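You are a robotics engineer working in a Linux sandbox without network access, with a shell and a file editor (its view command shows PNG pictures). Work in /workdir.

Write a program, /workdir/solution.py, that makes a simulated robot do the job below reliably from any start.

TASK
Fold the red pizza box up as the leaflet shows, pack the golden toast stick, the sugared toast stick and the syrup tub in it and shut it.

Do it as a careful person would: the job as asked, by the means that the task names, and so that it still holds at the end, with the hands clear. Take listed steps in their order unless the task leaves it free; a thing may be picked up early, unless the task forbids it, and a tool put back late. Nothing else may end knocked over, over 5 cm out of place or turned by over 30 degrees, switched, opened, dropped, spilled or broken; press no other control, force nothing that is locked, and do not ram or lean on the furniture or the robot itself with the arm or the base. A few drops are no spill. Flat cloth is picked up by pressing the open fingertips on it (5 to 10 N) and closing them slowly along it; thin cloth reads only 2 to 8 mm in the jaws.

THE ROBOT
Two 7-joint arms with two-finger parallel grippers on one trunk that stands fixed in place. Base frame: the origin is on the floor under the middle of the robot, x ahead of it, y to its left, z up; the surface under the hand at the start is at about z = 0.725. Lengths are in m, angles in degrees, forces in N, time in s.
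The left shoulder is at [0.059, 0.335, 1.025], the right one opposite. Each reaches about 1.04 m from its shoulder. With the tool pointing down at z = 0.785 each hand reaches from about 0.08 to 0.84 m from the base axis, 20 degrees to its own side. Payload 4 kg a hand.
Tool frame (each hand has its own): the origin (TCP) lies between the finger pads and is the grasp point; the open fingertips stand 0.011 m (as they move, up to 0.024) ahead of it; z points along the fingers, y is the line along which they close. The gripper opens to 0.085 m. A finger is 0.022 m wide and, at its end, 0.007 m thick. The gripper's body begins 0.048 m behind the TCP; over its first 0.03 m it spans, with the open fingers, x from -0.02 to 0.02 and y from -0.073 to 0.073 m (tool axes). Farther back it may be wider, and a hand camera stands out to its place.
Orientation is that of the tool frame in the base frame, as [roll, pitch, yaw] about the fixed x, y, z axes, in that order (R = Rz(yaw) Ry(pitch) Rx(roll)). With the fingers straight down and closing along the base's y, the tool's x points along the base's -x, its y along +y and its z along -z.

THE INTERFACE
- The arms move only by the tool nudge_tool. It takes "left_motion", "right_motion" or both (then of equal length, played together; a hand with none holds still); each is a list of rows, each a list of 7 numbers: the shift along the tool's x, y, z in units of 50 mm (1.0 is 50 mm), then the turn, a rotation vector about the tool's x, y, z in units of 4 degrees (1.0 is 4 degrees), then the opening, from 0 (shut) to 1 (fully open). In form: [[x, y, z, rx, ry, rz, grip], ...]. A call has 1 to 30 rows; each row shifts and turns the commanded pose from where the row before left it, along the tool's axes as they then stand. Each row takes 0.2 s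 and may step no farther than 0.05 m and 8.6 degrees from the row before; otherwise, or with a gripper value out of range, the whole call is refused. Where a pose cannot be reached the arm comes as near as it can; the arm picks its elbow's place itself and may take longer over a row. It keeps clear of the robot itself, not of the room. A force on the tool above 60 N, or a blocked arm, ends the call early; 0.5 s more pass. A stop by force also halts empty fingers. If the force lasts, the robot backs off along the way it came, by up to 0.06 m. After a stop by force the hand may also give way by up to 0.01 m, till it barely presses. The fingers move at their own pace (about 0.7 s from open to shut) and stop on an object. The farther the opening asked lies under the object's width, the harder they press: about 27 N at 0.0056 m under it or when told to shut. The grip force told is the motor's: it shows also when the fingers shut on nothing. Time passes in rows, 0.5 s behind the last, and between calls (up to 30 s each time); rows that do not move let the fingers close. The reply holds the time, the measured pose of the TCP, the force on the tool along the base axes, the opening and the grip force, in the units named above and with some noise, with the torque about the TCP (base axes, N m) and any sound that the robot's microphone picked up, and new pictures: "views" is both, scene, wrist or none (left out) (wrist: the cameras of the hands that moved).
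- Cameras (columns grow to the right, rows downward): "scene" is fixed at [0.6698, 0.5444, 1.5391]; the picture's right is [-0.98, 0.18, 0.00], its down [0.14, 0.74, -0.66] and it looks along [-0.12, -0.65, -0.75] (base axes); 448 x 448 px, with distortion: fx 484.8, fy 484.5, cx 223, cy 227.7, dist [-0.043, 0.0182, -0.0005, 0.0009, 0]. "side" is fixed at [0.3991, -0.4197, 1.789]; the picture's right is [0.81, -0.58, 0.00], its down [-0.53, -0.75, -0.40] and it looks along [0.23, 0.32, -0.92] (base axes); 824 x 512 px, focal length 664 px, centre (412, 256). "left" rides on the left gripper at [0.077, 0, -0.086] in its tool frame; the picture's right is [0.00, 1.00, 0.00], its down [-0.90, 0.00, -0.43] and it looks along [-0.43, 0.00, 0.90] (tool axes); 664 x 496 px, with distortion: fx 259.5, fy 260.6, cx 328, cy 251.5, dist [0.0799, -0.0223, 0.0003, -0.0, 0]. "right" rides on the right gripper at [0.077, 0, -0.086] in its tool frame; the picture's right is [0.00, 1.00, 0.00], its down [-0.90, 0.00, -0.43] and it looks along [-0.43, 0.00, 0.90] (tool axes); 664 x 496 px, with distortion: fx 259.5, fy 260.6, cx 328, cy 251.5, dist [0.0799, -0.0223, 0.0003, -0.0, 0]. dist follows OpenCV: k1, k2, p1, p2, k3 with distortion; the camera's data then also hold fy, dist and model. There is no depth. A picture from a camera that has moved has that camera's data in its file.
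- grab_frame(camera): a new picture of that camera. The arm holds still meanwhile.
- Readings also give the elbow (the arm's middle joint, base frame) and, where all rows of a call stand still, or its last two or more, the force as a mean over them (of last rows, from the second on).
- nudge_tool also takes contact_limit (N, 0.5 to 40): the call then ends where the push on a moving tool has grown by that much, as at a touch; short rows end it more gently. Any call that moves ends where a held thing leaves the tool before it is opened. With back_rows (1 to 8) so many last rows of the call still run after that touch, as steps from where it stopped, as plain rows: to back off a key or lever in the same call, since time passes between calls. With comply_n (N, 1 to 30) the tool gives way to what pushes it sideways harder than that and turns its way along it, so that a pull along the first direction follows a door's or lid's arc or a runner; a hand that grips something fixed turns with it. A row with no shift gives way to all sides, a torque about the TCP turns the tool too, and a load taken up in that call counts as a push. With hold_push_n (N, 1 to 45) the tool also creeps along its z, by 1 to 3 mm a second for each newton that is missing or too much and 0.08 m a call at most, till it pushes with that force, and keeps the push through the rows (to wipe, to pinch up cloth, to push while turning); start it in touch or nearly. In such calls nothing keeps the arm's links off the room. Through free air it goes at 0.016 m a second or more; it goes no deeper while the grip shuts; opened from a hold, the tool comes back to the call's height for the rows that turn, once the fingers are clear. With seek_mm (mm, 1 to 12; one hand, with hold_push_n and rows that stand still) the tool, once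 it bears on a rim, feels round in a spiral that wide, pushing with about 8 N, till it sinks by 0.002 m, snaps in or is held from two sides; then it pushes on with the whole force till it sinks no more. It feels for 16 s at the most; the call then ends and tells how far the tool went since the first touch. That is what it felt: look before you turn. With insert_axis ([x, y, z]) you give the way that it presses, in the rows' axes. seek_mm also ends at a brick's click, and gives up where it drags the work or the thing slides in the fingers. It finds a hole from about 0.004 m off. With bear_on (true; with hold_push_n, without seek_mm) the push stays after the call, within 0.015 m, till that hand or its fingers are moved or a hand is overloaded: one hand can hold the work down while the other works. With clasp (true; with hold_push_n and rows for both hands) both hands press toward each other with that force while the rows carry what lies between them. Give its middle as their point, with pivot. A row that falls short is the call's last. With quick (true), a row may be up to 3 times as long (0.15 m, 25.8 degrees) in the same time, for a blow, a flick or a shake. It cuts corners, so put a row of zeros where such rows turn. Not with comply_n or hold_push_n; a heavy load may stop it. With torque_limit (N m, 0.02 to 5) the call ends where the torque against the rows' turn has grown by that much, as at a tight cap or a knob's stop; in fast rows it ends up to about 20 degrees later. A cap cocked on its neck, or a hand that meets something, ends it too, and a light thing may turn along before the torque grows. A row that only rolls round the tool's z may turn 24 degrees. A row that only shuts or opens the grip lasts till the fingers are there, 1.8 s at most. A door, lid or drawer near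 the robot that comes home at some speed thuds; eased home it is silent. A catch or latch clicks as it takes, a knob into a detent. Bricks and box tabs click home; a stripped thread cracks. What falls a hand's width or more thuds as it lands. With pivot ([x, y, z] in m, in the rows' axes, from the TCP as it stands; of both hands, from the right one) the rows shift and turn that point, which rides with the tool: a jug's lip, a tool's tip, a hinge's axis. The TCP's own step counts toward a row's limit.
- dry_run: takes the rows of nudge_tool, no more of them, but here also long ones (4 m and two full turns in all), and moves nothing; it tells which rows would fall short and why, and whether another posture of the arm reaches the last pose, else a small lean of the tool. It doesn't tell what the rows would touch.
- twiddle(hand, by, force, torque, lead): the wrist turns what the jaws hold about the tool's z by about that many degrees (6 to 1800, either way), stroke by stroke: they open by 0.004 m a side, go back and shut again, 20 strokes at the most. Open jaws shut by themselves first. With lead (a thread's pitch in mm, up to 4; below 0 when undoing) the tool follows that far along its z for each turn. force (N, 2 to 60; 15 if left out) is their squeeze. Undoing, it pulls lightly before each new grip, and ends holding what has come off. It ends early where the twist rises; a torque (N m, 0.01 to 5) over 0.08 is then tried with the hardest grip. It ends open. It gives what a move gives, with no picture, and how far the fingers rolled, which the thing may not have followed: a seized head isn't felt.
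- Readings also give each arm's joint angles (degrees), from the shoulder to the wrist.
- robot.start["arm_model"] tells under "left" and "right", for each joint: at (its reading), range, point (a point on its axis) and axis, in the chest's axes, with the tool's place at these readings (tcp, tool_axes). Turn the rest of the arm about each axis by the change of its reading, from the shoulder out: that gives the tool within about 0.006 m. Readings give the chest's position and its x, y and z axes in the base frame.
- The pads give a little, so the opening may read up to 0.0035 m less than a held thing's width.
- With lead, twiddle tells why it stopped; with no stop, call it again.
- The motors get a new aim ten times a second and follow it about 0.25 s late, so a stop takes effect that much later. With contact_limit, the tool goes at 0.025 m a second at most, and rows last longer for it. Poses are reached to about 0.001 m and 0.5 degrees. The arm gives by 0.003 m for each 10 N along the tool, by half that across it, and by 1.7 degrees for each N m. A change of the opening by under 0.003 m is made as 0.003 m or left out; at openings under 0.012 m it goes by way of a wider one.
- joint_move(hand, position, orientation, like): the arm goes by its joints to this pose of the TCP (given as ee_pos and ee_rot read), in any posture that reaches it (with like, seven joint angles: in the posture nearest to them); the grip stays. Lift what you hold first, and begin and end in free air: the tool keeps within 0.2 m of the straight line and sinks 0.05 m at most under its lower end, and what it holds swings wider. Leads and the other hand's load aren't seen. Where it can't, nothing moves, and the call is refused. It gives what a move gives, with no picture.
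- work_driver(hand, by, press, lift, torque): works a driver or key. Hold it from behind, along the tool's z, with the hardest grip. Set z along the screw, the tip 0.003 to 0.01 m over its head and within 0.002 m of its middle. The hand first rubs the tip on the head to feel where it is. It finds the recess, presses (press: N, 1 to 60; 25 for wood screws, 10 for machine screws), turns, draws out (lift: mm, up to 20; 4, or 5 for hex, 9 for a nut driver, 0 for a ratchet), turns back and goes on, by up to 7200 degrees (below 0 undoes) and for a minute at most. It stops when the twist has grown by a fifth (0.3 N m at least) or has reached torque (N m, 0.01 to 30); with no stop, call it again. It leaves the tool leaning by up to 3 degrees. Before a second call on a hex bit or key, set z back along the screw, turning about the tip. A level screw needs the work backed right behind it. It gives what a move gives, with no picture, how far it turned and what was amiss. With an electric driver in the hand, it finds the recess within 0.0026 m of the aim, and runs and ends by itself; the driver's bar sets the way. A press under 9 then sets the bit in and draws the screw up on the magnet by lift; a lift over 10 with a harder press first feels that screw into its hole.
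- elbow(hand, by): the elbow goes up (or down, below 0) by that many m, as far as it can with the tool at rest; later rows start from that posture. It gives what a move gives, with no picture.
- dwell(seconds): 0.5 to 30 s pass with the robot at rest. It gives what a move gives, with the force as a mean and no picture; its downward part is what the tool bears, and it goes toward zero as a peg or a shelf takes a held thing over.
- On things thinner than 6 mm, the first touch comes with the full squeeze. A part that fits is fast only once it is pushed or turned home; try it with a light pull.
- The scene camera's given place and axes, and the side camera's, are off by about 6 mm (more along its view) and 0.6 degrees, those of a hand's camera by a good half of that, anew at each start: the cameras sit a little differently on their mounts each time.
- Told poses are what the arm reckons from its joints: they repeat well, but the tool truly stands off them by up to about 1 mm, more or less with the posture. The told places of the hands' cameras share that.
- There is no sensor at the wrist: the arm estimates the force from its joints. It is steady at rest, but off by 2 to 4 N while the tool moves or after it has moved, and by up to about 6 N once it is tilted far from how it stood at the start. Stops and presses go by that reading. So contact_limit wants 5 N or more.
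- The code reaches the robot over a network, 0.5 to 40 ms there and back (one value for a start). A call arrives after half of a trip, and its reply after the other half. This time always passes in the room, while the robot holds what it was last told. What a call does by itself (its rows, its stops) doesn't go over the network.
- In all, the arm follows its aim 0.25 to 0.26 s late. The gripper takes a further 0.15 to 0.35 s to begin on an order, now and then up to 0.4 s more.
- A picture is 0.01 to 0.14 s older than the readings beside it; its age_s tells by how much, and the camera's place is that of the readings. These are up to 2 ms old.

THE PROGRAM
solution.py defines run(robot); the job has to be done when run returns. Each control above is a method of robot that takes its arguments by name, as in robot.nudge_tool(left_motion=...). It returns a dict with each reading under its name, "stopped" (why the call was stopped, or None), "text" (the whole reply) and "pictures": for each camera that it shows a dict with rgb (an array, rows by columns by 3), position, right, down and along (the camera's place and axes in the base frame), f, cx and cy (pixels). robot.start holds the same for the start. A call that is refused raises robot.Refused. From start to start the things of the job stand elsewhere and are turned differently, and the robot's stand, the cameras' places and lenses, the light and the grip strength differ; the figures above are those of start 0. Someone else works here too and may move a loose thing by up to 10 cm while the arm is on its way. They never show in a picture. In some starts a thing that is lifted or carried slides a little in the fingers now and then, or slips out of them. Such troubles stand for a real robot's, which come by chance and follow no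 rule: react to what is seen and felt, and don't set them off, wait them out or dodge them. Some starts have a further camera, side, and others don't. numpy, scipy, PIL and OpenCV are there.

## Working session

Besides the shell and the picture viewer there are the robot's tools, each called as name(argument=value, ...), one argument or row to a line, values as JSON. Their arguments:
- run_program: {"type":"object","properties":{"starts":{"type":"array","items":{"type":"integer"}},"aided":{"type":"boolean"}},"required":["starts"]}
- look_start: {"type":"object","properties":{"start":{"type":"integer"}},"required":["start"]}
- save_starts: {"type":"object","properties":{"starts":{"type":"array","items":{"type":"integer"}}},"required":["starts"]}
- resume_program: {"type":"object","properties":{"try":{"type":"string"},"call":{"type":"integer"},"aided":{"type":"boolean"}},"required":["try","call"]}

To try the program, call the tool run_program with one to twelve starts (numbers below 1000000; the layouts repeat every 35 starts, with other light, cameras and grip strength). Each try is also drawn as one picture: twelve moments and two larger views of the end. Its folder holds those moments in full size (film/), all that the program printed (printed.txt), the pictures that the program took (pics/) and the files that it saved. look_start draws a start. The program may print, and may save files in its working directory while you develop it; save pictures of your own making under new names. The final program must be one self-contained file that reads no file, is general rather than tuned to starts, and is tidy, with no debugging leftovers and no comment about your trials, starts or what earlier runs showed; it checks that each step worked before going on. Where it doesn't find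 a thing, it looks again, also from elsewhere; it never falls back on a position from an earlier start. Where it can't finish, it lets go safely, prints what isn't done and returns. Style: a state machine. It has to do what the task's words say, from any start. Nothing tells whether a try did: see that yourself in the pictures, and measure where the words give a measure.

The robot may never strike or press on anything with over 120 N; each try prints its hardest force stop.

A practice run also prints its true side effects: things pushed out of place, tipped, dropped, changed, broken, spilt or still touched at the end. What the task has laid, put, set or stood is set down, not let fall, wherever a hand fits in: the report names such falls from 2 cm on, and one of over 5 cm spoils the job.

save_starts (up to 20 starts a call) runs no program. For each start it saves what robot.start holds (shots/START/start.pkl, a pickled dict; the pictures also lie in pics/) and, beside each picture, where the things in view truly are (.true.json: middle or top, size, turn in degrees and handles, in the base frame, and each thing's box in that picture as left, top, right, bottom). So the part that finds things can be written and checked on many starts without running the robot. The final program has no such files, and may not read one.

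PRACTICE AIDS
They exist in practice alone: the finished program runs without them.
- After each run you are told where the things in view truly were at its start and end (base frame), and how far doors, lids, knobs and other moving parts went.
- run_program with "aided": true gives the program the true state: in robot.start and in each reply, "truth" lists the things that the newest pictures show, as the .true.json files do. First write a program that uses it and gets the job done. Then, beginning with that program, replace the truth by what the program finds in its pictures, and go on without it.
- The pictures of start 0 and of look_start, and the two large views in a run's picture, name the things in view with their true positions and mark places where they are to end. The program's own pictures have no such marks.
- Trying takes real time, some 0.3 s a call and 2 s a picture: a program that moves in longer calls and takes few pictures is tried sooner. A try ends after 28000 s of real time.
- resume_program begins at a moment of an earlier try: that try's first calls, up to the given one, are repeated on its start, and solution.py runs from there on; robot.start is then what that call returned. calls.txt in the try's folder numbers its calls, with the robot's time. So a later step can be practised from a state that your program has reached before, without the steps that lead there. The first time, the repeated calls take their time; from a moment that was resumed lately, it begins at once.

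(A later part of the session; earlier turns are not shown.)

run_program(
  starts=[300,301,302,303,304,305,306,307,308,309,310,311],
  aided=false,
)

```text
start 300: the program ran to its end; ended at 725 s after 387 calls; force stops 0; side effects: none; picture: runs/089_start300/film.png
truly, at the start (base frame, m): red pizza box middle [0.58, -0.239, 0.726], turned 128.0 degrees; golden toast stick middle [0.562, 0.051, 0.743], turned -97.0 degrees; red pizza box inside top [0.578, -0.24, 0.728], turned 128.0 degrees; sugared toast stick middle [0.621, 0.04, 0.743], turned -106.0 degrees; syrup tub middle [0.685, 0.027, 0.747], turned -101.0 degrees; purple straw middle [0.67, 0.2, 0.8], turned 0.0 degrees; yellow straw middle [0.72, 0.2, 0.8], turned 0.0 degrees; purple straw cap middle [0.655, 0.27, 0.735], turned -90.0 degrees; serving slate middle [0.626, 0.039, 0.729], turned -101.0 degrees; green straw middle [0.77, 0.2, 0.8], turned 0.0 degrees; straw holder middle [0.72, 0.2, 0.741], turned 0.0 degrees; purple beaker lid middle [0.625, 0.355, 0.735], turned -90.0 degrees; green straw cap middle [0.72, 0.27, 0.735], turned -90.0 degrees; red pizza box back wall middle [0.495, -0.305, 0.726], turned to -0.0 degrees (shut 90.0, open 0.0); red pizza box right back ear middle [0.433, -0.225, 0.726], turned to 0.0 degrees (shut 90.0, open 0.0); red pizza box lid middle [0.415, -0.368, 0.726], turned to 0.0 degrees (shut 90.0, open 0.0)
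truly, at the end (base frame, m): red pizza box middle [0.514, -0.139, 0.726], turned 179.0 degrees; golden toast stick middle [0.563, -0.142, 0.738], turned -93.0 degrees; red pizza box inside top [0.514, -0.141, 0.728], turned 179.0 degrees; sugared toast stick middle [0.52, -0.139, 0.738], turned -91.0 degrees; syrup tub middle [0.476, -0.138, 0.742], turned -13.0 degrees; red pizza box lid middle [0.514, -0.146, 0.777], turned to 92.1 degrees (shut 90.0, open 0.0); red pizza box wall top middle [0.516, -0.061, 0.778], turned to 88.7 degrees (shut 90.0, open 0.0); red pizza box right lid wing middle [0.445, -0.141, 0.757], turned to 96.6 degrees (shut 90.0, open 0.0); red pizza box right side middle [0.438, -0.138, 0.752], turned to 89.3 degrees (shut 90.0, open 0.0); red pizza box right back ear middle [0.464, -0.217, 0.752], turned to 89.5 degrees (shut 90.0, open 0.0); red pizza box lid flap middle [0.516, -0.069, 0.755], turned to 87.8 degrees (shut 90.0, open 0.0); red pizza box right front ear middle [0.469, -0.06, 0.752], turned to 89.6 degrees (shut 90.0, open 0.0); red pizza box back wall middle [0.512, -0.222, 0.752], turned to 88.4 degrees (shut 90.0, open 0.0); red pizza box inner wall middle [0.516, -0.065, 0.752], turned to 90.5 degrees (shut 90.0, open 0.0); red pizza box front wall middle [0.517, -0.058, 0.752], turned to 89.4 degrees (shut 90.0, open 0.0); red pizza box left lid wing middle [0.586, -0.145, 0.757], turned to 90.8 degrees (shut 90.0, open 0.0)
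truly, parts that move: red pizza box back wall turns from 90 (shut) to 0 (open) degrees: -0 at the start, -1.2 to 90.6 on the way, 88.4 at the end; red pizza box right back ear turns from 90 (shut) to 0 (open) degrees: 0 at the start, -23.6 to 161.2 on the way, 89.5 at the end; red pizza box lid turns from 90 (shut) to 0 (open) degrees: 0 at the start, -3 to 92.1 on the way, 92.1 at the end; red pizza box right lid wing turns from 90 (shut) to 0 (open) degrees: 0 at the start, 0 to 165.2 on the way, 96.6 at the end; red pizza box left back ear turns from 90 (shut) to 0 (open) degrees: 0 at the start, -14.7 to 149.5 on the way, 89.5 at the end; red pizza box right side turns from 90 (shut) to 0 (open) degrees: -0 at the start, -0 to 144.7 on the way, 89.3 at the end; red pizza box left lid wing turns from 90 (shut) to 0 (open) degrees: 0 at the start, 0 to 163 on the way, 90.8 at the end; red pizza box right front ear turns from 90 (shut) to 0 (open) degrees: -0 at the start, -23.6 to 153.8 on the way, 89.6 at the end
The box is folded, packed and shut.

start 301: the program ran to its end; ended at 716 s after 388 calls; force stops 0; side effects: none; picture: runs/089_start301/film.png
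truly, at the start (base frame, m): red pizza box middle [0.499, -0.097, 0.726], turned 118.0 degrees; golden toast stick middle [0.517, 0.152, 0.743], turned 81.0 degrees; red pizza box inside top [0.497, -0.098, 0.728], turned 118.0 degrees; sugared toast stick middle [0.459, 0.165, 0.743], turned 72.0 degrees; syrup tub middle [0.395, 0.179, 0.747], turned 77.0 degrees; purple straw middle [0.57, 0.35, 0.8], turned 0.0 degrees; yellow straw middle [0.62, 0.35, 0.8], turned 0.0 degrees; serving slate middle [0.454, 0.166, 0.729], turned 77.0 degrees; green straw middle [0.67, 0.35, 0.8], turned 0.0 degrees; red pizza box left side middle [0.547, -0.187, 0.726], turned to -0.0 degrees (shut 90.0, open 0.0); red pizza box left back ear middle [0.453, -0.238, 0.726], turned to 0.0 degrees (shut 90.0, open 0.0); straw holder middle [0.62, 0.35, 0.741], turned 0.0 degrees; red pizza box back wall middle [0.404, -0.149, 0.726], turned to -0.0 degrees (shut 90.0, open 0.0); red pizza box right front ear middle [0.544, 0.043, 0.726], turned to -0.0 degrees (shut 90.0, open 0.0); red pizza box left front ear middle [0.642, -0.136, 0.726], turned to -0.0 degrees (shut 90.0, open 0.0); red pizza box left lid wing middle [0.356, -0.279, 0.726], turned to 0.0 degrees (shut 90.0, open 0.0)
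truly, at the end (base frame, m): red pizza box middle [0.514, -0.064, 0.726], turned 179.0 degrees; golden toast stick middle [0.562, -0.068, 0.738], turned 88.0 degrees; red pizza box inside top [0.513, -0.066, 0.728], turned 179.0 degrees; sugared toast stick middle [0.518, -0.063, 0.738], turned 89.0 degrees; syrup tub middle [0.474, -0.065, 0.742], turned 167.0 degrees; red pizza box lid middle [0.513, -0.07, 0.777], turned to 91.0 degrees (shut 90.0, open 0.0); red pizza box right lid wing middle [0.444, -0.065, 0.758], turned to 96.8 degrees (shut 90.0, open 0.0); red pizza box wall top middle [0.515, 0.015, 0.778], turned to 88.9 degrees (shut 90.0, open 0.0); red pizza box right side middle [0.437, -0.062, 0.752], turned to 89.2 degrees (shut 90.0, open 0.0); serving slate middle [0.454, 0.166, 0.729], turned 77.0 degrees; purple straw middle [0.57, 0.35, 0.8], turned 0.0 degrees; red pizza box right back ear middle [0.464, -0.141, 0.752], turned to 89.5 degrees (shut 90.0, open 0.0); red pizza box lid flap middle [0.515, 0.007, 0.756], turned to 89.0 degrees (shut 90.0, open 0.0); red pizza box right front ear middle [0.468, 0.015, 0.752], turned to 89.6 degrees (shut 90.0, open 0.0); red pizza box back wall middle [0.512, -0.146, 0.752], turned to 89.0 degrees (shut 90.0, open 0.0); red pizza box inner wall middle [0.515, 0.011, 0.752], turned to 90.3 degrees (shut 90.0, open 0.0)
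truly, parts that move: red pizza box left side turns from 90 (shut) to 0 (open) degrees: -0 at the start, -0 to 143.6 on the way, 89.3 at the end; red pizza box left back ear turns from 90 (shut) to 0 (open) degrees: 0 at the start, -20.4 to 148.4 on the way, 89.5 at the end; red pizza box back wall turns from 90 (shut) to 0 (open) degrees: -0 at the start, -1.4 to 90.5 on the way, 89 at the end; red pizza box right front ear turns from 90 (shut) to 0 (open) degrees: -0 at the start, -24.7 to 153.6 on the way, 89.6 at the end; red pizza box left front ear turns from 90 (shut) to 0 (open) degrees: -0 at the start, -20.5 to 151 on the way, 89.6 at the end; red pizza box left lid wing turns from 90 (shut) to 0 (open) degrees: 0 at the start, 0 to 162.9 on the way, 90.5 at the end; red pizza box lid turns from 90 (shut) to 0 (open) degrees: 0 at the start, -1 to 91 on the way, 91 at the end; red pizza box right back ear turns from 90 (shut) to 0 (open) degrees: 0 at the start, -24.6 to 163.7 on the way, 89.5 at the end
The box is folded, packed and shut.

start 302: the program ran to its end; ended at 720 s after 387 calls; force stops 0; side effects: none; picture: runs/089_start302/film.png
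truly, at the start (base frame, m): red pizza box middle [0.661, -0.177, 0.726], turned 158.0 degrees; golden toast stick middle [0.487, 0.059, 0.743], turned 40.0 degrees; red pizza box inside top [0.661, -0.178, 0.728], turned 158.0 degrees; sugared toast stick middle [0.451, 0.107, 0.743], turned 31.0 degrees; syrup tub middle [0.413, 0.159, 0.747], turned 36.0 degrees; purple straw middle [0.62, 0.35, 0.8], turned 0.0 degrees; yellow straw middle [0.67, 0.35, 0.8], turned 0.0 degrees; serving slate middle [0.448, 0.111, 0.729], turned 36.0 degrees; red pizza box right back ear middle [0.527, -0.238, 0.726], turned to 0.0 degrees (shut 90.0, open 0.0); red pizza box right lid wing middle [0.497, -0.34, 0.726], turned to 0.0 degrees (shut 90.0, open 0.0); green straw middle [0.72, 0.35, 0.8], turned 0.0 degrees; red pizza box right side middle [0.566, -0.139, 0.726], turned to -0.0 degrees (shut 90.0, open 0.0); red pizza box back wall middle [0.621, -0.276, 0.726], turned to -0.0 degrees (shut 90.0, open 0.0); straw holder middle [0.67, 0.35, 0.741], turned 0.0 degrees; red pizza box lid middle [0.583, -0.371, 0.726], turned to 0.0 degrees (shut 90.0, open 0.0); purple straw cap middle [0.605, 0.42, 0.735], turned -90.0 degrees
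truly, at the end (base frame, m): red pizza box middle [0.513, -0.137, 0.726], turned 178.0 degrees; golden toast stick middle [0.56, -0.14, 0.738], turned 86.0 degrees; red pizza box inside top [0.513, -0.138, 0.728], turned 178.0 degrees; sugared toast stick middle [0.517, -0.137, 0.738], turned 87.0 degrees; syrup tub middle [0.474, -0.137, 0.742], turned 124.0 degrees; red pizza box lid middle [0.513, -0.143, 0.777], turned to 92.2 degrees (shut 90.0, open 0.0); red pizza box right lid wing middle [0.444, -0.138, 0.757], turned to 97.0 degrees (shut 90.0, open 0.0); red pizza box wall top middle [0.516, -0.058, 0.778], turned to 89.2 degrees (shut 90.0, open 0.0); red pizza box right side middle [0.437, -0.134, 0.752], turned to 89.3 degrees (shut 90.0, open 0.0); serving slate middle [0.448, 0.111, 0.729], turned 36.0 degrees; red pizza box right back ear middle [0.463, -0.213, 0.752], turned to 89.5 degrees (shut 90.0, open 0.0); red pizza box lid flap middle [0.516, -0.066, 0.755], turned to 87.7 degrees (shut 90.0, open 0.0); red pizza box right front ear middle [0.468, -0.057, 0.752], turned to 89.6 degrees (shut 90.0, open 0.0); red pizza box back wall middle [0.511, -0.219, 0.752], turned to 88.3 degrees (shut 90.0, open 0.0); red pizza box inner wall middle [0.516, -0.062, 0.752], turned to 90.0 degrees (shut 90.0, open 0.0); red pizza box front wall middle [0.516, -0.055, 0.752], turned to 89.4 degrees (shut 90.0, open 0.0)
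truly, parts that move: red pizza box right back ear turns from 90 (shut) to 0 (open) degrees: 0 at the start, -24.5 to 163.4 on the way, 89.5 at the end; red pizza box right lid wing turns from 90 (shut) to 0 (open) degrees: 0 at the start, 0 to 165.8 on the way, 97 at the end; red pizza box right side turns from 90 (shut) to 0 (open) degrees: -0 at the start, -0 to 145.1 on the way, 89.3 at the end; red pizza box back wall turns from 90 (shut) to 0 (open) degrees: -0 at the start, -1.1 to 90.6 on the way, 88.3 at the end; red pizza box lid turns from 90 (shut) to 0 (open) degrees: 0 at the start, -0.3 to 92.2 on the way, 92.2 at the end; red pizza box left side turns from 90 (shut) to 0 (open) degrees: -0 at the start, -0 to 141.8 on the way, 89.5 at the end; red pizza box left back ear turns from 90 (shut) to 0 (open) degrees: 0 at the start, -15 to 148.2 on the way, 89.5 at the end; red pizza box front wall turns from 90 (shut) to 0 (open) degrees: -0 at the start, -0.2 to 90.6 on the way, 89.4 at the end
The box is folded, packed and shut.

start 303: the program ran to its end; ended at 724 s after 383 calls; force stops 0; side effects: none; picture: runs/089_start303/film.png
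truly, at the start (base frame, m): red pizza box middle [0.622, -0.107, 0.726], turned -143.0 degrees; golden toast stick middle [0.675, 0.184, 0.743], turned 77.0 degrees; red pizza box inside top [0.623, -0.108, 0.728], turned -143.0 degrees; sugared toast stick middle [0.618, 0.202, 0.743], turned 68.0 degrees; syrup tub middle [0.556, 0.22, 0.747], turned 73.0 degrees; purple straw middle [0.67, 0.35, 0.8], turned 0.0 degrees; serving slate middle [0.613, 0.203, 0.729], turned 73.0 degrees; yellow straw middle [0.72, 0.35, 0.8], turned 0.0 degrees; red pizza box right front ear middle [0.476, -0.082, 0.726], turned to -0.0 degrees (shut 90.0, open 0.0); red pizza box right side middle [0.54, -0.168, 0.726], turned to -0.0 degrees (shut 90.0, open 0.0); red pizza box inner wall middle [0.524, 0.025, 0.726], turned to 0.0 degrees (shut 90.0, open 0.0); purple straw cap middle [0.655, 0.42, 0.735], turned -90.0 degrees; green straw middle [0.77, 0.35, 0.8], turned 0.0 degrees; straw holder middle [0.72, 0.35, 0.741], turned 0.0 degrees; red pizza box wall top middle [0.541, 0.002, 0.726], turned to -0.0 degrees (shut 90.0, open 0.0); red pizza box left front ear middle [0.64, 0.04, 0.726], turned to -0.0 degrees (shut 90.0, open 0.0)
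truly, at the end (base frame, m): red pizza box middle [0.512, -0.061, 0.726], turned 179.0 degrees; golden toast stick middle [0.561, -0.063, 0.738], turned 88.0 degrees; red pizza box inside top [0.512, -0.063, 0.728], turned 179.0 degrees; sugared toast stick middle [0.517, -0.062, 0.738], turned 89.0 degrees; syrup tub middle [0.473, -0.06, 0.742], turned 162.0 degrees; red pizza box lid middle [0.512, -0.069, 0.778], turned to 92.1 degrees (shut 90.0, open 0.0); red pizza box right lid wing middle [0.442, -0.064, 0.758], turned to 96.9 degrees (shut 90.0, open 0.0); red pizza box wall top middle [0.513, 0.017, 0.778], turned to 86.8 degrees (shut 90.0, open 0.0); red pizza box right side middle [0.435, -0.06, 0.752], turned to 89.2 degrees (shut 90.0, open 0.0); red pizza box right back ear middle [0.463, -0.139, 0.752], turned to 89.7 degrees (shut 90.0, open 0.0); red pizza box lid flap middle [0.513, 0.009, 0.757], turned to 87.5 degrees (shut 90.0, open 0.0); red pizza box back wall middle [0.511, -0.144, 0.752], turned to 87.6 degrees (shut 90.0, open 0.0); red pizza box right front ear middle [0.465, 0.018, 0.752], turned to 89.6 degrees (shut 90.0, open 0.0); red pizza box inner wall middle [0.513, 0.013, 0.753], turned to 92.3 degrees (shut 90.0, open 0.0); red pizza box front wall middle [0.513, 0.02, 0.752], turned to 89.4 degrees (shut 90.0, open 0.0); red pizza box left lid wing middle [0.584, -0.066, 0.758], turned to 89.8 degrees (shut 90.0, open 0.0)
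truly, parts that move: red pizza box right front ear turns from 90 (shut) to 0 (open) degrees: -0 at the start, -25.1 to 154.4 on the way, 89.6 at the end; red pizza box right side turns from 90 (shut) to 0 (open) degrees: -0 at the start, -0 to 145.3 on the way, 89.2 at the end; red pizza box inner wall turns from 90 (shut) to 0 (open) degrees: 0 at the start, 0 to 123.6 on the way, 92.3 at the end; red pizza box wall top turns from 90 (shut) to 0 (open) degrees: -0 at the start, -0 to 88.6 on the way, 86.8 at the end; red pizza box left front ear turns from 90 (shut) to 0 (open) degrees: -0 at the start, -14.6 to 150.8 on the way, 89.6 at the end; red pizza box front wall turns from 90 (shut) to 0 (open) degrees: -0 at the start, -0 to 90.6 on the way, 89.4 at the end; red pizza box right back ear turns from 90 (shut) to 0 (open) degrees: 0 at the start, -25.1 to 159.2 on the way, 89.7 at the end; red pizza box back wall turns from 90 (shut) to 0 (open) degrees: -0 at the start, -1.3 to 90.5 on the way, 87.6 at the end
The box is folded, packed and shut.

start 304: the program ran to its end; ended at 719 s after 383 calls; force stops 0; side effects: none; picture: runs/089_start304/film.png
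truly, at the start (base frame, m): red pizza box middle [0.56, -0.15, 0.726], turned 91.0 degrees; golden toast stick middle [0.433, 0.12, 0.743], turned -69.0 degrees; red pizza box inside top [0.558, -0.15, 0.728], turned 91.0 degrees; sugared toast stick middle [0.491, 0.137, 0.743], turned -78.0 degrees; syrup tub middle [0.553, 0.156, 0.747], turned -73.0 degrees; red pizza box back wall middle [0.452, -0.152, 0.726], turned to -0.0 degrees (shut 90.0, open 0.0); red pizza box right back ear middle [0.451, -0.05, 0.726], turned to 0.0 degrees (shut 90.0, open 0.0); purple straw middle [0.57, 0.35, 0.8], turned 0.0 degrees; serving slate middle [0.495, 0.139, 0.729], turned -73.0 degrees; red pizza box lid middle [0.35, -0.154, 0.726], turned to 0.0 degrees (shut 90.0, open 0.0); red pizza box right lid wing middle [0.345, -0.063, 0.726], turned to 0.0 degrees (shut 90.0, open 0.0); red pizza box left back ear middle [0.455, -0.254, 0.726], turned to 0.0 degrees (shut 90.0, open 0.0); red pizza box right side middle [0.558, -0.048, 0.726], turned to -0.0 degrees (shut 90.0, open 0.0); red pizza box left lid wing middle [0.349, -0.246, 0.726], turned to 0.0 degrees (shut 90.0, open 0.0); yellow straw middle [0.62, 0.35, 0.8], turned 0.0 degrees; red pizza box left side middle [0.562, -0.252, 0.726], turned to -0.0 degrees (shut 90.0, open 0.0)
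truly, at the end (base frame, m): red pizza box middle [0.512, -0.065, 0.726], turned 179.0 degrees; golden toast stick middle [0.559, -0.068, 0.738], turned -92.0 degrees; red pizza box inside top [0.512, -0.067, 0.728], turned 179.0 degrees; sugared toast stick middle [0.515, -0.065, 0.738], turned -91.0 degrees; syrup tub middle [0.472, -0.065, 0.742], turned 16.0 degrees; red pizza box lid middle [0.512, -0.072, 0.778], turned to 91.7 degrees (shut 90.0, open 0.0); red pizza box right lid wing middle [0.443, -0.067, 0.758], turned to 97.1 degrees (shut 90.0, open 0.0); red pizza box wall top middle [0.514, 0.013, 0.778], turned to 88.3 degrees (shut 90.0, open 0.0); red pizza box right side middle [0.436, -0.064, 0.752], turned to 89.2 degrees (shut 90.0, open 0.0); purple straw middle [0.57, 0.35, 0.8], turned 0.0 degrees; red pizza box right back ear middle [0.463, -0.143, 0.752], turned to 89.5 degrees (shut 90.0, open 0.0); red pizza box lid flap middle [0.514, 0.005, 0.757], turned to 88.0 degrees (shut 90.0, open 0.0); red pizza box right front ear middle [0.466, 0.014, 0.752], turned to 89.6 degrees (shut 90.0, open 0.0); red pizza box back wall middle [0.511, -0.148, 0.752], turned to 88.1 degrees (shut 90.0, open 0.0); red pizza box inner wall middle [0.514, 0.009, 0.753], turned to 90.9 degrees (shut 90.0, open 0.0); red pizza box front wall middle [0.514, 0.017, 0.752], turned to 89.4 degrees (shut 90.0, open 0.0)
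truly, parts that move: red pizza box back wall turns from 90 (shut) to 0 (open) degrees: -0 at the start, -1.2 to 90.5 on the way, 88.1 at the end; red pizza box right back ear turns from 90 (shut) to 0 (open) degrees: 0 at the start, -25.6 to 162.3 on the way, 89.5 at the end; red pizza box lid turns from 90 (shut) to 0 (open) degrees: 0 at the start, -0.7 to 91.7 on the way, 91.7 at the end; red pizza box right lid wing turns from 90 (shut) to 0 (open) degrees: 0 at the start, 0 to 166 on the way, 97.1 at the end; red pizza box left back ear turns from 90 (shut) to 0 (open) degrees: 0 at the start, -21.9 to 148.6 on the way, 89.5 at the end; red pizza box right side turns from 90 (shut) to 0 (open) degrees: -0 at the start, -0 to 145.5 on the way, 89.2 at the end; red pizza box left lid wing turns from 90 (shut) to 0 (open) degrees: 0 at the start, 0 to 162.3 on the way, 90.8 at the end; red pizza box left side turns from 90 (shut) to 0 (open) degrees: -0 at the start, -0 to 144.1 on the way, 89.3 at the end
The box is folded, packed and shut.

start 305: the program ran to its end; ended at 732 s after 387 calls; force stops 0; side effects: none; picture: runs/089_start305/film.png
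truly, at the start (base frame, m): red pizza box middle [0.529, -0.072, 0.726], turned 75.0 degrees; golden toast stick middle [0.835, 0.09, 0.743], turned 86.0 degrees; red pizza box inside top [0.527, -0.072, 0.728], turned 75.0 degrees; sugared toast stick middle [0.776, 0.099, 0.743], turned 77.0 degrees; syrup tub middle [0.712, 0.108, 0.747], turned 82.0 degrees; purple straw middle [0.67, 0.25, 0.8], turned 0.0 degrees; yellow straw middle [0.72, 0.25, 0.8], turned 0.0 degrees; red pizza box left side middle [0.502, -0.17, 0.726], turned to -0.0 degrees (shut 90.0, open 0.0); purple straw cap middle [0.655, 0.32, 0.735], turned -90.0 degrees; red pizza box left front ear middle [0.605, -0.199, 0.726], turned to -0.0 degrees (shut 90.0, open 0.0); purple beaker lid middle [0.625, 0.405, 0.735], turned -90.0 degrees; red pizza box left back ear middle [0.399, -0.142, 0.726], turned to 0.0 degrees (shut 90.0, open 0.0); green straw middle [0.77, 0.25, 0.8], turned 0.0 degrees; straw holder middle [0.72, 0.25, 0.741], turned 0.0 degrees; green straw cap middle [0.72, 0.32, 0.735], turned -90.0 degrees; red pizza box front wall middle [0.632, -0.101, 0.726], turned to -0.0 degrees (shut 90.0, open 0.0)
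truly, at the end (base frame, m): red pizza box middle [0.511, -0.063, 0.726], turned 179.0 degrees; golden toast stick middle [0.56, -0.068, 0.738], turned 86.0 degrees; red pizza box inside top [0.511, -0.065, 0.728], turned 179.0 degrees; sugared toast stick middle [0.516, -0.063, 0.738], turned 88.0 degrees; syrup tub middle [0.473, -0.064, 0.742], turned 167.0 degrees; red pizza box lid middle [0.511, -0.069, 0.778], turned to 90.5 degrees (shut 90.0, open 0.0); red pizza box right lid wing middle [0.442, -0.064, 0.758], turned to 96.7 degrees (shut 90.0, open 0.0); red pizza box wall top middle [0.513, 0.015, 0.778], turned to 89.2 degrees (shut 90.0, open 0.0); red pizza box right side middle [0.434, -0.062, 0.752], turned to 89.2 degrees (shut 90.0, open 0.0); red pizza box right back ear middle [0.461, -0.141, 0.752], turned to 89.6 degrees (shut 90.0, open 0.0); red pizza box lid flap middle [0.513, 0.008, 0.757], turned to 89.5 degrees (shut 90.0, open 0.0); red pizza box right front ear middle [0.466, 0.016, 0.752], turned to 89.6 degrees (shut 90.0, open 0.0); red pizza box back wall middle [0.509, -0.145, 0.752], turned to 89.3 degrees (shut 90.0, open 0.0); red pizza box inner wall middle [0.513, 0.011, 0.752], turned to 90.0 degrees (shut 90.0, open 0.0); red pizza box front wall middle [0.513, 0.018, 0.752], turned to 89.4 degrees (shut 90.0, open 0.0); red pizza box left lid wing middle [0.583, -0.067, 0.758], turned to 90.9 degrees (shut 90.0, open 0.0)
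truly, parts that move: red pizza box left side turns from 90 (shut) to 0 (open) degrees: -0 at the start, -0 to 143.9 on the way, 89.2 at the end; red pizza box left front ear turns from 90 (shut) to 0 (open) degrees: -0 at the start, -21.2 to 151.4 on the way, 89.6 at the end; red pizza box left back ear turns from 90 (shut) to 0 (open) degrees: 0 at the start, -21.2 to 145.9 on the way, 89.6 at the end; red pizza box front wall turns from 90 (shut) to 0 (open) degrees: -0 at the start, -0.2 to 90.6 on the way, 89.4 at the end; red pizza box right back ear turns from 90 (shut) to 0 (open) degrees: 0 at the start, -21.7 to 164.5 on the way, 89.6 at the end; red pizza box back wall turns from 90 (shut) to 0 (open) degrees: -0 at the start, -1.4 to 90.6 on the way, 89.3 at the end; red pizza box right lid wing turns from 90 (shut) to 0 (open) degrees: 0 at the start, 0 to 165.4 on the way, 96.7 at the end; red pizza box wall top turns from 90 (shut) to 0 (open) degrees: 0 at the start, 0 to 91.1 on the way, 89.2 at the end
The box is folded, packed and shut.

start 306: the program ran to its end; ended at 715 s after 387 calls; force stops 0; side effects: none; picture: runs/089_start306/film.png
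truly, at the start (base frame, m): red pizza box middle [0.563, -0.149, 0.726], turned -177.0 degrees; golden toast stick middle [0.529, 0.118, 0.743], turned -84.0 degrees; red pizza box inside top [0.563, -0.151, 0.728], turned -177.0 degrees; sugared toast stick middle [0.589, 0.12, 0.743], turned -93.0 degrees; syrup tub middle [0.654, 0.122, 0.747], turned -88.0 degrees; purple straw middle [0.62, 0.3, 0.8], turned 0.0 degrees; yellow straw middle [0.67, 0.3, 0.8], turned 0.0 degrees; serving slate middle [0.594, 0.12, 0.729], turned -88.0 degrees; green straw middle [0.72, 0.3, 0.8], turned 0.0 degrees; red pizza box inner wall middle [0.555, 0.015, 0.726], turned to 0.0 degrees (shut 90.0, open 0.0); straw holder middle [0.67, 0.3, 0.741], turned 0.0 degrees; red pizza box right side middle [0.461, -0.154, 0.726], turned to -0.0 degrees (shut 90.0, open 0.0); red pizza box right back ear middle [0.465, -0.261, 0.726], turned to 0.0 degrees (shut 90.0, open 0.0); purple straw cap middle [0.605, 0.37, 0.735], turned -90.0 degrees; red pizza box back wall middle [0.567, -0.257, 0.726], turned to -0.0 degrees (shut 90.0, open 0.0); red pizza box wall top middle [0.557, -0.013, 0.726], turned to -0.0 degrees (shut 90.0, open 0.0)
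truly, at the end (base frame, m): red pizza box middle [0.512, -0.076, 0.726], turned 178.0 degrees; golden toast stick middle [0.561, -0.081, 0.738], turned -94.0 degrees; red pizza box inside top [0.512, -0.077, 0.728], turned 178.0 degrees; sugared toast stick middle [0.517, -0.075, 0.738], turned -93.0 degrees; syrup tub middle [0.475, -0.076, 0.742], turned -1.0 degrees; red pizza box lid middle [0.512, -0.082, 0.778], turned to 91.7 degrees (shut 90.0, open 0.0); red pizza box right lid wing middle [0.442, -0.076, 0.758], turned to 95.1 degrees (shut 90.0, open 0.0); red pizza box wall top middle [0.515, 0.003, 0.778], turned to 85.0 degrees (shut 90.0, open 0.0); red pizza box right side middle [0.435, -0.072, 0.752], turned to 89.2 degrees (shut 90.0, open 0.0); red pizza box right back ear middle [0.46, -0.152, 0.752], turned to 89.5 degrees (shut 90.0, open 0.0); red pizza box lid flap middle [0.515, -0.005, 0.757], turned to 88.1 degrees (shut 90.0, open 0.0); red pizza box back wall middle [0.509, -0.158, 0.752], turned to 88.2 degrees (shut 90.0, open 0.0); red pizza box right front ear middle [0.468, 0.005, 0.752], turned to 89.6 degrees (shut 90.0, open 0.0); red pizza box inner wall middle [0.515, -0.001, 0.753], turned to 94.2 degrees (shut 90.0, open 0.0); red pizza box front wall middle [0.516, 0.006, 0.752], turned to 89.5 degrees (shut 90.0, open 0.0); red pizza box left lid wing middle [0.583, -0.082, 0.758], turned to 91.8 degrees (shut 90.0, open 0.0)
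truly, parts that move: red pizza box inner wall turns from 90 (shut) to 0 (open) degrees: 0 at the start, 0 to 122 on the way, 94.2 at the end; red pizza box right side turns from 90 (shut) to 0 (open) degrees: -0 at the start, -0 to 143.4 on the way, 89.2 at the end; red pizza box right back ear turns from 90 (shut) to 0 (open) degrees: 0 at the start, -19.8 to 165.9 on the way, 89.5 at the end; red pizza box back wall turns from 90 (shut) to 0 (open) degrees: -0 at the start, -1.5 to 90.9 on the way, 88.2 at the end; red pizza box wall top turns from 90 (shut) to 0 (open) degrees: -0 at the start, -0 to 86.6 on the way, 85 at the end; red pizza box right front ear turns from 90 (shut) to 0 (open) degrees: -0 at the start, -19.9 to 152.9 on the way, 89.6 at the end; red pizza box front wall turns from 90 (shut) to 0 (open) degrees: -0 at the start, -0.2 to 90.7 on the way, 89.5 at the end; red pizza box right lid wing turns from 90 (shut) to 0 (open) degrees: 0 at the start, 0 to 162.8 on the way, 95.1 at the end
The box is folded, packed and shut.

start 307: the program ran to its end; ended at 716 s after 388 calls; force stops 0; side effects: none; picture: runs/089_start307/film.png
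truly, at the start (base frame, m): red pizza box middle [0.562, -0.105, 0.726], turned 77.0 degrees; golden toast stick middle [0.661, 0.204, 0.743], turned 109.0 degrees; red pizza box inside top [0.561, -0.105, 0.728], turned 77.0 degrees; sugared toast stick middle [0.603, 0.189, 0.743], turned 100.0 degrees; syrup tub middle [0.54, 0.172, 0.747], turned 105.0 degrees; purple straw middle [0.57, 0.35, 0.8], turned 0.0 degrees; yellow straw middle [0.62, 0.35, 0.8], turned 0.0 degrees; red pizza box left side middle [0.54, -0.205, 0.726], turned to -0.0 degrees (shut 90.0, open 0.0); red pizza box left back ear middle [0.435, -0.181, 0.726], turned to 0.0 degrees (shut 90.0, open 0.0); green straw middle [0.67, 0.35, 0.8], turned 0.0 degrees; red pizza box back wall middle [0.458, -0.082, 0.726], turned to -0.0 degrees (shut 90.0, open 0.0); red pizza box left front ear middle [0.644, -0.229, 0.726], turned to -0.0 degrees (shut 90.0, open 0.0); purple straw cap middle [0.555, 0.42, 0.735], turned -90.0 degrees; red pizza box front wall middle [0.667, -0.129, 0.726], turned to -0.0 degrees (shut 90.0, open 0.0); red pizza box left lid wing middle [0.335, -0.148, 0.726], turned to 0.0 degrees (shut 90.0, open 0.0); straw holder middle [0.62, 0.35, 0.741], turned 0.0 degrees
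truly, at the end (base frame, m): red pizza box middle [0.513, -0.067, 0.726], turned 178.0 degrees; golden toast stick middle [0.563, -0.07, 0.738], turned 86.0 degrees; red pizza box inside top [0.513, -0.068, 0.728], turned 178.0 degrees; sugared toast stick middle [0.519, -0.067, 0.738], turned 88.0 degrees; syrup tub middle [0.475, -0.068, 0.742], turned -170.0 degrees; red pizza box lid middle [0.513, -0.074, 0.778], turned to 91.9 degrees (shut 90.0, open 0.0); red pizza box right lid wing middle [0.443, -0.068, 0.758], turned to 95.7 degrees (shut 90.0, open 0.0); red pizza box wall top middle [0.516, 0.012, 0.778], turned to 83.2 degrees (shut 90.0, open 0.0); red pizza box right side middle [0.436, -0.064, 0.752], turned to 89.2 degrees (shut 90.0, open 0.0); red pizza box right back ear middle [0.462, -0.143, 0.752], turned to 89.4 degrees (shut 90.0, open 0.0); purple straw middle [0.57, 0.35, 0.8], turned 0.0 degrees; red pizza box lid flap middle [0.516, 0.004, 0.757], turned to 87.8 degrees (shut 90.0, open 0.0); red pizza box back wall middle [0.51, -0.149, 0.752], turned to 87.8 degrees (shut 90.0, open 0.0); red pizza box right front ear middle [0.468, 0.013, 0.752], turned to 89.6 degrees (shut 90.0, open 0.0); red pizza box inner wall middle [0.516, 0.008, 0.753], turned to 95.9 degrees (shut 90.0, open 0.0); red pizza box front wall middle [0.516, 0.015, 0.752], turned to 89.5 degrees (shut 90.0, open 0.0)
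truly, parts that move: red pizza box left side turns from 90 (shut) to 0 (open) degrees: -0 at the start, -0 to 144.5 on the way, 89.4 at the end; red pizza box left back ear turns from 90 (shut) to 0 (open) degrees: 0 at the start, -22.8 to 147.5 on the way, 89.5 at the end; red pizza box back wall turns from 90 (shut) to 0 (open) degrees: -0 at the start, -1.6 to 90.8 on the way, 87.8 at the end; red pizza box left front ear turns from 90 (shut) to 0 (open) degrees: -0 at the start, -22.8 to 150.6 on the way, 89.6 at the end; red pizza box front wall turns from 90 (shut) to 0 (open) degrees: -0 at the start, -0 to 90.6 on the way, 89.5 at the end; red pizza box left lid wing turns from 90 (shut) to 0 (open) degrees: 0 at the start, 0 to 164.7 on the way, 91.2 at the end; red pizza box right lid wing turns from 90 (shut) to 0 (open) degrees: 0 at the start, 0 to 164 on the way, 95.7 at the end; red pizza box right back ear turns from 90 (shut) to 0 (open) degrees: 0 at the start, -20.4 to 162.1 on the way, 89.4 at the end
The box is folded, packed and shut.

start 308: the program ran to its end; ended at 746 s after 396 calls; force stops 0; side effects: none; picture: runs/089_start308/film.png
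truly, at the start (base frame, m): red pizza box middle [0.7, -0.317, 0.726], turned 175.0 degrees; golden toast stick middle [0.585, 0.035, 0.743], turned 1.0 degrees; red pizza box inside top [0.7, -0.318, 0.728], turned 175.0 degrees; sugared toast stick middle [0.588, 0.095, 0.743], turned -8.0 degrees; syrup tub middle [0.591, 0.16, 0.747], turned -3.0 degrees; red pizza box right side middle [0.598, -0.307, 0.726], turned to -0.0 degrees (shut 90.0, open 0.0); red pizza box right back ear middle [0.589, -0.414, 0.726], turned to 0.0 degrees (shut 90.0, open 0.0); red pizza box right front ear middle [0.608, -0.2, 0.726], turned to -0.0 degrees (shut 90.0, open 0.0); red pizza box back wall middle [0.691, -0.423, 0.726], turned to -0.0 degrees (shut 90.0, open 0.0); red pizza box right lid wing middle [0.59, -0.52, 0.726], turned to 0.0 degrees (shut 90.0, open 0.0); red pizza box front wall middle [0.71, -0.21, 0.726], turned to -0.0 degrees (shut 90.0, open 0.0); red pizza box wall top middle [0.712, -0.181, 0.726], turned to -0.0 degrees (shut 90.0, open 0.0); serving slate middle [0.588, 0.1, 0.729], turned -3.0 degrees; red pizza box inner wall middle [0.715, -0.153, 0.726], turned to 0.0 degrees (shut 90.0, open 0.0); red pizza box lid middle [0.681, -0.525, 0.726], turned to 0.0 degrees (shut 90.0, open 0.0); red pizza box left side middle [0.802, -0.326, 0.726], turned to -0.0 degrees (shut 90.0, open 0.0)
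truly, at the end (base frame, m): red pizza box middle [0.513, -0.132, 0.726], turned 178.0 degrees; golden toast stick middle [0.56, -0.138, 0.738], turned 86.0 degrees; red pizza box inside top [0.513, -0.134, 0.728], turned 178.0 degrees; sugared toast stick middle [0.517, -0.134, 0.738], turned -93.0 degrees; syrup tub middle [0.472, -0.131, 0.742], turned 85.0 degrees; red pizza box lid middle [0.513, -0.138, 0.777], turned to 91.1 degrees (shut 90.0, open 0.0); red pizza box right lid wing middle [0.443, -0.133, 0.757], turned to 95.7 degrees (shut 90.0, open 0.0); red pizza box wall top middle [0.516, -0.054, 0.778], turned to 88.8 degrees (shut 90.0, open 0.0); red pizza box right side middle [0.437, -0.13, 0.752], turned to 89.2 degrees (shut 90.0, open 0.0); red pizza box right back ear middle [0.463, -0.209, 0.752], turned to 89.6 degrees (shut 90.0, open 0.0); red pizza box lid flap middle [0.516, -0.061, 0.755], turned to 88.9 degrees (shut 90.0, open 0.0); red pizza box back wall middle [0.511, -0.214, 0.752], turned to 89.3 degrees (shut 90.0, open 0.0); red pizza box right front ear middle [0.468, -0.053, 0.752], turned to 89.6 degrees (shut 90.0, open 0.0); red pizza box inner wall middle [0.516, -0.058, 0.752], turned to 90.4 degrees (shut 90.0, open 0.0); red pizza box front wall middle [0.516, -0.051, 0.752], turned to 89.4 degrees (shut 90.0, open 0.0); red pizza box left lid wing middle [0.585, -0.137, 0.757], turned to 90.2 degrees (shut 90.0, open 0.0)
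truly, parts that move: red pizza box right side turns from 90 (shut) to 0 (open) degrees: -0 at the start, -0 to 145.1 on the way, 89.2 at the end; red pizza box right back ear turns from 90 (shut) to 0 (open) degrees: 0 at the start, -24.4 to 164.5 on the way, 89.6 at the end; red pizza box right front ear turns from 90 (shut) to 0 (open) degrees: -0 at the start, -24.5 to 153.9 on the way, 89.6 at the end; red pizza box back wall turns from 90 (shut) to 0 (open) degrees: -0 at the start, -1.2 to 90.6 on the way, 89.3 at the end; red pizza box right lid wing turns from 90 (shut) to 0 (open) degrees: 0 at the start, 0 to 164.1 on the way, 95.7 at the end; red pizza box front wall turns from 90 (shut) to 0 (open) degrees: -0 at the start, -0.1 to 90.6 on the way, 89.4 at the end; red pizza box wall top turns from 90 (shut) to 0 (open) degrees: -0 at the start, -0 to 90.5 on the way, 88.8 at the end; red pizza box inner wall turns from 90 (shut) to 0 (open) degrees: 0 at the start, 0 to 121.6 on the way, 90.4 at the end
The box is folded, packed and shut.

start 309: the program ran to its end; ended at 711 s after 385 calls; force stops 0; side effects: none; picture: runs/089_start309/film.png
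truly, at the start (base frame, m): red pizza box middle [0.573, -0.261, 0.726], turned 118.0 degrees; golden toast stick middle [0.65, 0.071, 0.743], turned 70.0 degrees; red pizza box inside top [0.571, -0.262, 0.728], turned 118.0 degrees; sugared toast stick middle [0.596, 0.096, 0.743], turned 61.0 degrees; syrup tub middle [0.536, 0.123, 0.747], turned 66.0 degrees; red pizza box back wall middle [0.478, -0.311, 0.726], turned to -0.0 degrees (shut 90.0, open 0.0); red pizza box left side middle [0.621, -0.351, 0.726], turned to -0.0 degrees (shut 90.0, open 0.0); red pizza box left back ear middle [0.526, -0.401, 0.726], turned to 0.0 degrees (shut 90.0, open 0.0); red pizza box right side middle [0.525, -0.171, 0.726], turned to -0.0 degrees (shut 90.0, open 0.0); red pizza box front wall middle [0.667, -0.211, 0.726], turned to -0.0 degrees (shut 90.0, open 0.0); red pizza box right back ear middle [0.431, -0.221, 0.726], turned to 0.0 degrees (shut 90.0, open 0.0); red pizza box left front ear middle [0.715, -0.301, 0.726], turned to -0.0 degrees (shut 90.0, open 0.0); red pizza box wall top middle [0.693, -0.197, 0.726], turned to -0.0 degrees (shut 90.0, open 0.0); red pizza box right front ear middle [0.62, -0.121, 0.726], turned to -0.0 degrees (shut 90.0, open 0.0); red pizza box lid middle [0.388, -0.359, 0.726], turned to 0.0 degrees (shut 90.0, open 0.0); red pizza box inner wall middle [0.718, -0.184, 0.726], turned to 0.0 degrees (shut 90.0, open 0.0)
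truly, at the end (base frame, m): red pizza box middle [0.512, -0.07, 0.726], turned 178.0 degrees; golden toast stick middle [0.561, -0.074, 0.738], turned 86.0 degrees; red pizza box inside top [0.512, -0.071, 0.728], turned 178.0 degrees; sugared toast stick middle [0.517, -0.069, 0.738], turned 88.0 degrees; syrup tub middle [0.475, -0.068, 0.742], turned 153.0 degrees; purple straw middle [0.57, 0.25, 0.8], turned 0.0 degrees; red pizza box lid middle [0.512, -0.077, 0.778], turned to 92.1 degrees (shut 90.0, open 0.0); red pizza box right lid wing middle [0.442, -0.07, 0.758], turned to 95.7 degrees (shut 90.0, open 0.0); red pizza box wall top middle [0.515, 0.009, 0.778], turned to 87.4 degrees (shut 90.0, open 0.0); red pizza box right side middle [0.435, -0.067, 0.752], turned to 89.2 degrees (shut 90.0, open 0.0); red pizza box right back ear middle [0.461, -0.146, 0.752], turned to 89.7 degrees (shut 90.0, open 0.0); red pizza box lid flap middle [0.515, 0.001, 0.757], turned to 87.6 degrees (shut 90.0, open 0.0); red pizza box back wall middle [0.509, -0.152, 0.752], turned to 87.7 degrees (shut 90.0, open 0.0); red pizza box right front ear middle [0.468, 0.011, 0.752], turned to 89.6 degrees (shut 90.0, open 0.0); yellow straw middle [0.62, 0.25, 0.8], turned 0.0 degrees; red pizza box inner wall middle [0.515, 0.005, 0.753], turned to 91.8 degrees (shut 90.0, open 0.0)
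truly, parts that move: red pizza box back wall turns from 90 (shut) to 0 (open) degrees: -0 at the start, -1.4 to 90.7 on the way, 87.7 at the end; red pizza box left side turns from 90 (shut) to 0 (open) degrees: -0 at the start, -0 to 143.2 on the way, 89.2 at the end; red pizza box left back ear turns from 90 (shut) to 0 (open) degrees: 0 at the start, -19.1 to 146.5 on the way, 89.4 at the end; red pizza box right side turns from 90 (shut) to 0 (open) degrees: -0 at the start, -0 to 144.1 on the way, 89.2 at the end; red pizza box front wall turns from 90 (shut) to 0 (open) degrees: -0 at the start, -0 to 90.7 on the way, 89.4 at the end; red pizza box right back ear turns from 90 (shut) to 0 (open) degrees: 0 at the start, -21.8 to 165.7 on the way, 89.7 at the end; red pizza box left front ear turns from 90 (shut) to 0 (open) degrees: -0 at the start, -19.2 to 150.5 on the way, 89.6 at the end; red pizza box wall top turns from 90 (shut) to 0 (open) degrees: -0 at the start, -0 to 88.8 on the way, 87.4 at the end
The box is folded, packed and shut.

start 310: the program ran to its end; ended at 735 s after 389 calls; force stops 0; side effects: none; picture: runs/089_start310/film.png
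truly, at the start (base frame, m): red pizza box middle [0.544, -0.133, 0.726], turned -145.0 degrees; golden toast stick middle [0.645, 0.232, 0.743], turned 141.0 degrees; red pizza box inside top [0.545, -0.134, 0.728], turned -145.0 degrees; sugared toast stick middle [0.604, 0.188, 0.743], turned 132.0 degrees; syrup tub middle [0.559, 0.141, 0.747], turned 137.0 degrees; purple straw middle [0.57, 0.35, 0.8], turned 0.0 degrees; yellow straw middle [0.62, 0.35, 0.8], turned 0.0 degrees; green straw middle [0.67, 0.35, 0.8], turned 0.0 degrees; straw holder middle [0.62, 0.35, 0.741], turned 0.0 degrees; red pizza box front wall middle [0.483, -0.045, 0.726], turned to -0.0 degrees (shut 90.0, open 0.0); serving slate middle [0.6, 0.184, 0.729], turned 137.0 degrees; red pizza box right side middle [0.46, -0.191, 0.726], turned to -0.0 degrees (shut 90.0, open 0.0); red pizza box left side middle [0.628, -0.074, 0.726], turned to -0.0 degrees (shut 90.0, open 0.0); red pizza box wall top middle [0.466, -0.021, 0.726], turned to -0.0 degrees (shut 90.0, open 0.0); purple straw cap middle [0.555, 0.42, 0.735], turned -90.0 degrees; red pizza box back wall middle [0.605, -0.221, 0.726], turned to -0.0 degrees (shut 90.0, open 0.0)
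truly, at the end (base frame, m): red pizza box middle [0.514, -0.066, 0.726], turned 178.0 degrees; golden toast stick middle [0.564, -0.07, 0.738], turned 86.0 degrees; red pizza box inside top [0.514, -0.067, 0.728], turned 178.0 degrees; sugared toast stick middle [0.519, -0.066, 0.738], turned 87.0 degrees; syrup tub middle [0.475, -0.065, 0.742], turned -136.0 degrees; red pizza box lid middle [0.514, -0.073, 0.778], turned to 91.9 degrees (shut 90.0, open 0.0); red pizza box right lid wing middle [0.443, -0.066, 0.759], turned to 94.5 degrees (shut 90.0, open 0.0); red pizza box wall top middle [0.517, 0.013, 0.778], turned to 88.5 degrees (shut 90.0, open 0.0); red pizza box right side middle [0.437, -0.062, 0.752], turned to 89.2 degrees (shut 90.0, open 0.0); red pizza box right back ear middle [0.462, -0.142, 0.752], turned to 89.4 degrees (shut 90.0, open 0.0); purple straw middle [0.57, 0.35, 0.8], turned 0.0 degrees; red pizza box lid flap middle [0.517, 0.005, 0.758], turned to 87.7 degrees (shut 90.0, open 0.0); red pizza box back wall middle [0.51, -0.148, 0.752], turned to 87.5 degrees (shut 90.0, open 0.0); red pizza box right front ear middle [0.47, 0.015, 0.752], turned to 89.6 degrees (shut 90.0, open 0.0); red pizza box inner wall middle [0.517, 0.009, 0.752], turned to 90.7 degrees (shut 90.0, open 0.0); red pizza box front wall middle [0.517, 0.016, 0.752], turned to 89.4 degrees (shut 90.0, open 0.0)
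truly, parts that move: red pizza box front wall turns from 90 (shut) to 0 (open) degrees: -0 at the start, -0 to 90.7 on the way, 89.4 at the end; red pizza box right side turns from 90 (shut) to 0 (open) degrees: -0 at the start, -0 to 143.3 on the way, 89.2 at the end; red pizza box left side turns from 90 (shut) to 0 (open) degrees: -0 at the start, -0 to 141.7 on the way, 89.8 at the end; red pizza box wall top turns from 90 (shut) to 0 (open) degrees: -0 at the start, -0 to 90.2 on the way, 88.5 at the end; red pizza box back wall turns from 90 (shut) to 0 (open) degrees: -0 at the start, -1.7 to 90.8 on the way, 87.5 at the end; red pizza box right front ear turns from 90 (shut) to 0 (open) degrees: -0 at the start, -19.8 to 154.5 on the way, 89.6 at the end; red pizza box left front ear turns from 90 (shut) to 0 (open) degrees: -0 at the start, -14.8 to 148.8 on the way, 89.6 at the end; red pizza box inner wall turns from 90 (shut) to 0 (open) degrees: 0 at the start, 0 to 121.8 on the way, 90.7 at the end
The box is folded, packed and shut.

start 311: the program ran to its end; ended at 726 s after 385 calls; force stops 0; side effects: none; picture: runs/089_start311/film.png
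truly, at the start (base frame, m): red pizza box middle [0.661, -0.167, 0.726], turned -175.0 degrees; golden toast stick middle [0.671, 0.149, 0.743], turned -79.0 degrees; red pizza box inside top [0.661, -0.168, 0.728], turned -175.0 degrees; sugared toast stick middle [0.731, 0.157, 0.743], turned -88.0 degrees; syrup tub middle [0.795, 0.165, 0.747], turned -83.0 degrees; purple straw middle [0.67, 0.3, 0.8], turned 0.0 degrees; yellow straw middle [0.72, 0.3, 0.8], turned 0.0 degrees; purple straw cap middle [0.655, 0.37, 0.735], turned -90.0 degrees; green straw middle [0.77, 0.3, 0.8], turned 0.0 degrees; straw holder middle [0.72, 0.3, 0.741], turned 0.0 degrees; purple beaker lid middle [0.625, 0.455, 0.735], turned -90.0 degrees; red pizza box right side middle [0.559, -0.175, 0.726], turned to -0.0 degrees (shut 90.0, open 0.0); green straw cap middle [0.72, 0.37, 0.735], turned -90.0 degrees; red pizza box right back ear middle [0.568, -0.281, 0.726], turned to 0.0 degrees (shut 90.0, open 0.0); red pizza box right front ear middle [0.551, -0.068, 0.726], turned to -0.0 degrees (shut 90.0, open 0.0); red pizza box back wall middle [0.67, -0.274, 0.726], turned to -0.0 degrees (shut 90.0, open 0.0)
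truly, at the end (base frame, m): red pizza box middle [0.512, -0.065, 0.726], turned 178.0 degrees; golden toast stick middle [0.56, -0.069, 0.738], turned -93.0 degrees; red pizza box inside top [0.512, -0.066, 0.728], turned 178.0 degrees; sugared toast stick middle [0.517, -0.064, 0.738], turned -92.0 degrees; syrup tub middle [0.475, -0.066, 0.742], turned 8.0 degrees; red pizza box lid middle [0.512, -0.071, 0.777], turned to 92.4 degrees (shut 90.0, open 0.0); red pizza box right lid wing middle [0.442, -0.066, 0.757], turned to 95.7 degrees (shut 90.0, open 0.0); red pizza box wall top middle [0.515, 0.014, 0.778], turned to 89.2 degrees (shut 90.0, open 0.0); red pizza box right side middle [0.436, -0.062, 0.752], turned to 89.3 degrees (shut 90.0, open 0.0); red pizza box right back ear middle [0.462, -0.141, 0.752], turned to 89.6 degrees (shut 90.0, open 0.0); red pizza box lid flap middle [0.515, 0.006, 0.755], turned to 87.4 degrees (shut 90.0, open 0.0); red pizza box right front ear middle [0.467, 0.015, 0.752], turned to 89.6 degrees (shut 90.0, open 0.0); red pizza box back wall middle [0.51, -0.147, 0.752], turned to 88.1 degrees (shut 90.0, open 0.0); red pizza box inner wall middle [0.515, 0.01, 0.752], turned to 90.0 degrees (shut 90.0, open 0.0); red pizza box front wall middle [0.515, 0.017, 0.752], turned to 89.4 degrees (shut 90.0, open 0.0); red pizza box left lid wing middle [0.584, -0.07, 0.757], turned to 91.0 degrees (shut 90.0, open 0.0)
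truly, parts that move: red pizza box right side turns from 90 (shut) to 0 (open) degrees: -0 at the start, -0 to 144 on the way, 89.3 at the end; red pizza box right back ear turns from 90 (shut) to 0 (open) degrees: 0 at the start, -21.6 to 163.2 on the way, 89.6 at the end; red pizza box right front ear turns from 90 (shut) to 0 (open) degrees: -0 at the start, -21.7 to 153.7 on the way, 89.6 at the end; red pizza box back wall turns from 90 (shut) to 0 (open) degrees: -0 at the start, -1.5 to 90.6 on the way, 88.1 at the end; red pizza box right lid wing turns from 90 (shut) to 0 (open) degrees: 0 at the start, 0 to 163.7 on the way, 95.7 at the end; red pizza box front wall turns from 90 (shut) to 0 (open) degrees: -0 at the start, -0.2 to 90.7 on the way, 89.4 at the end; red pizza box lid turns from 90 (shut) to 0 (open) degrees: 0 at the start, -0.4 to 92.4 on the way, 92.4 at the end; red pizza box wall top turns from 90 (shut) to 0 (open) degrees: -0 at the start, -0 to 91 on the way, 89.2 at the end
The box is folded, packed and shut.
```

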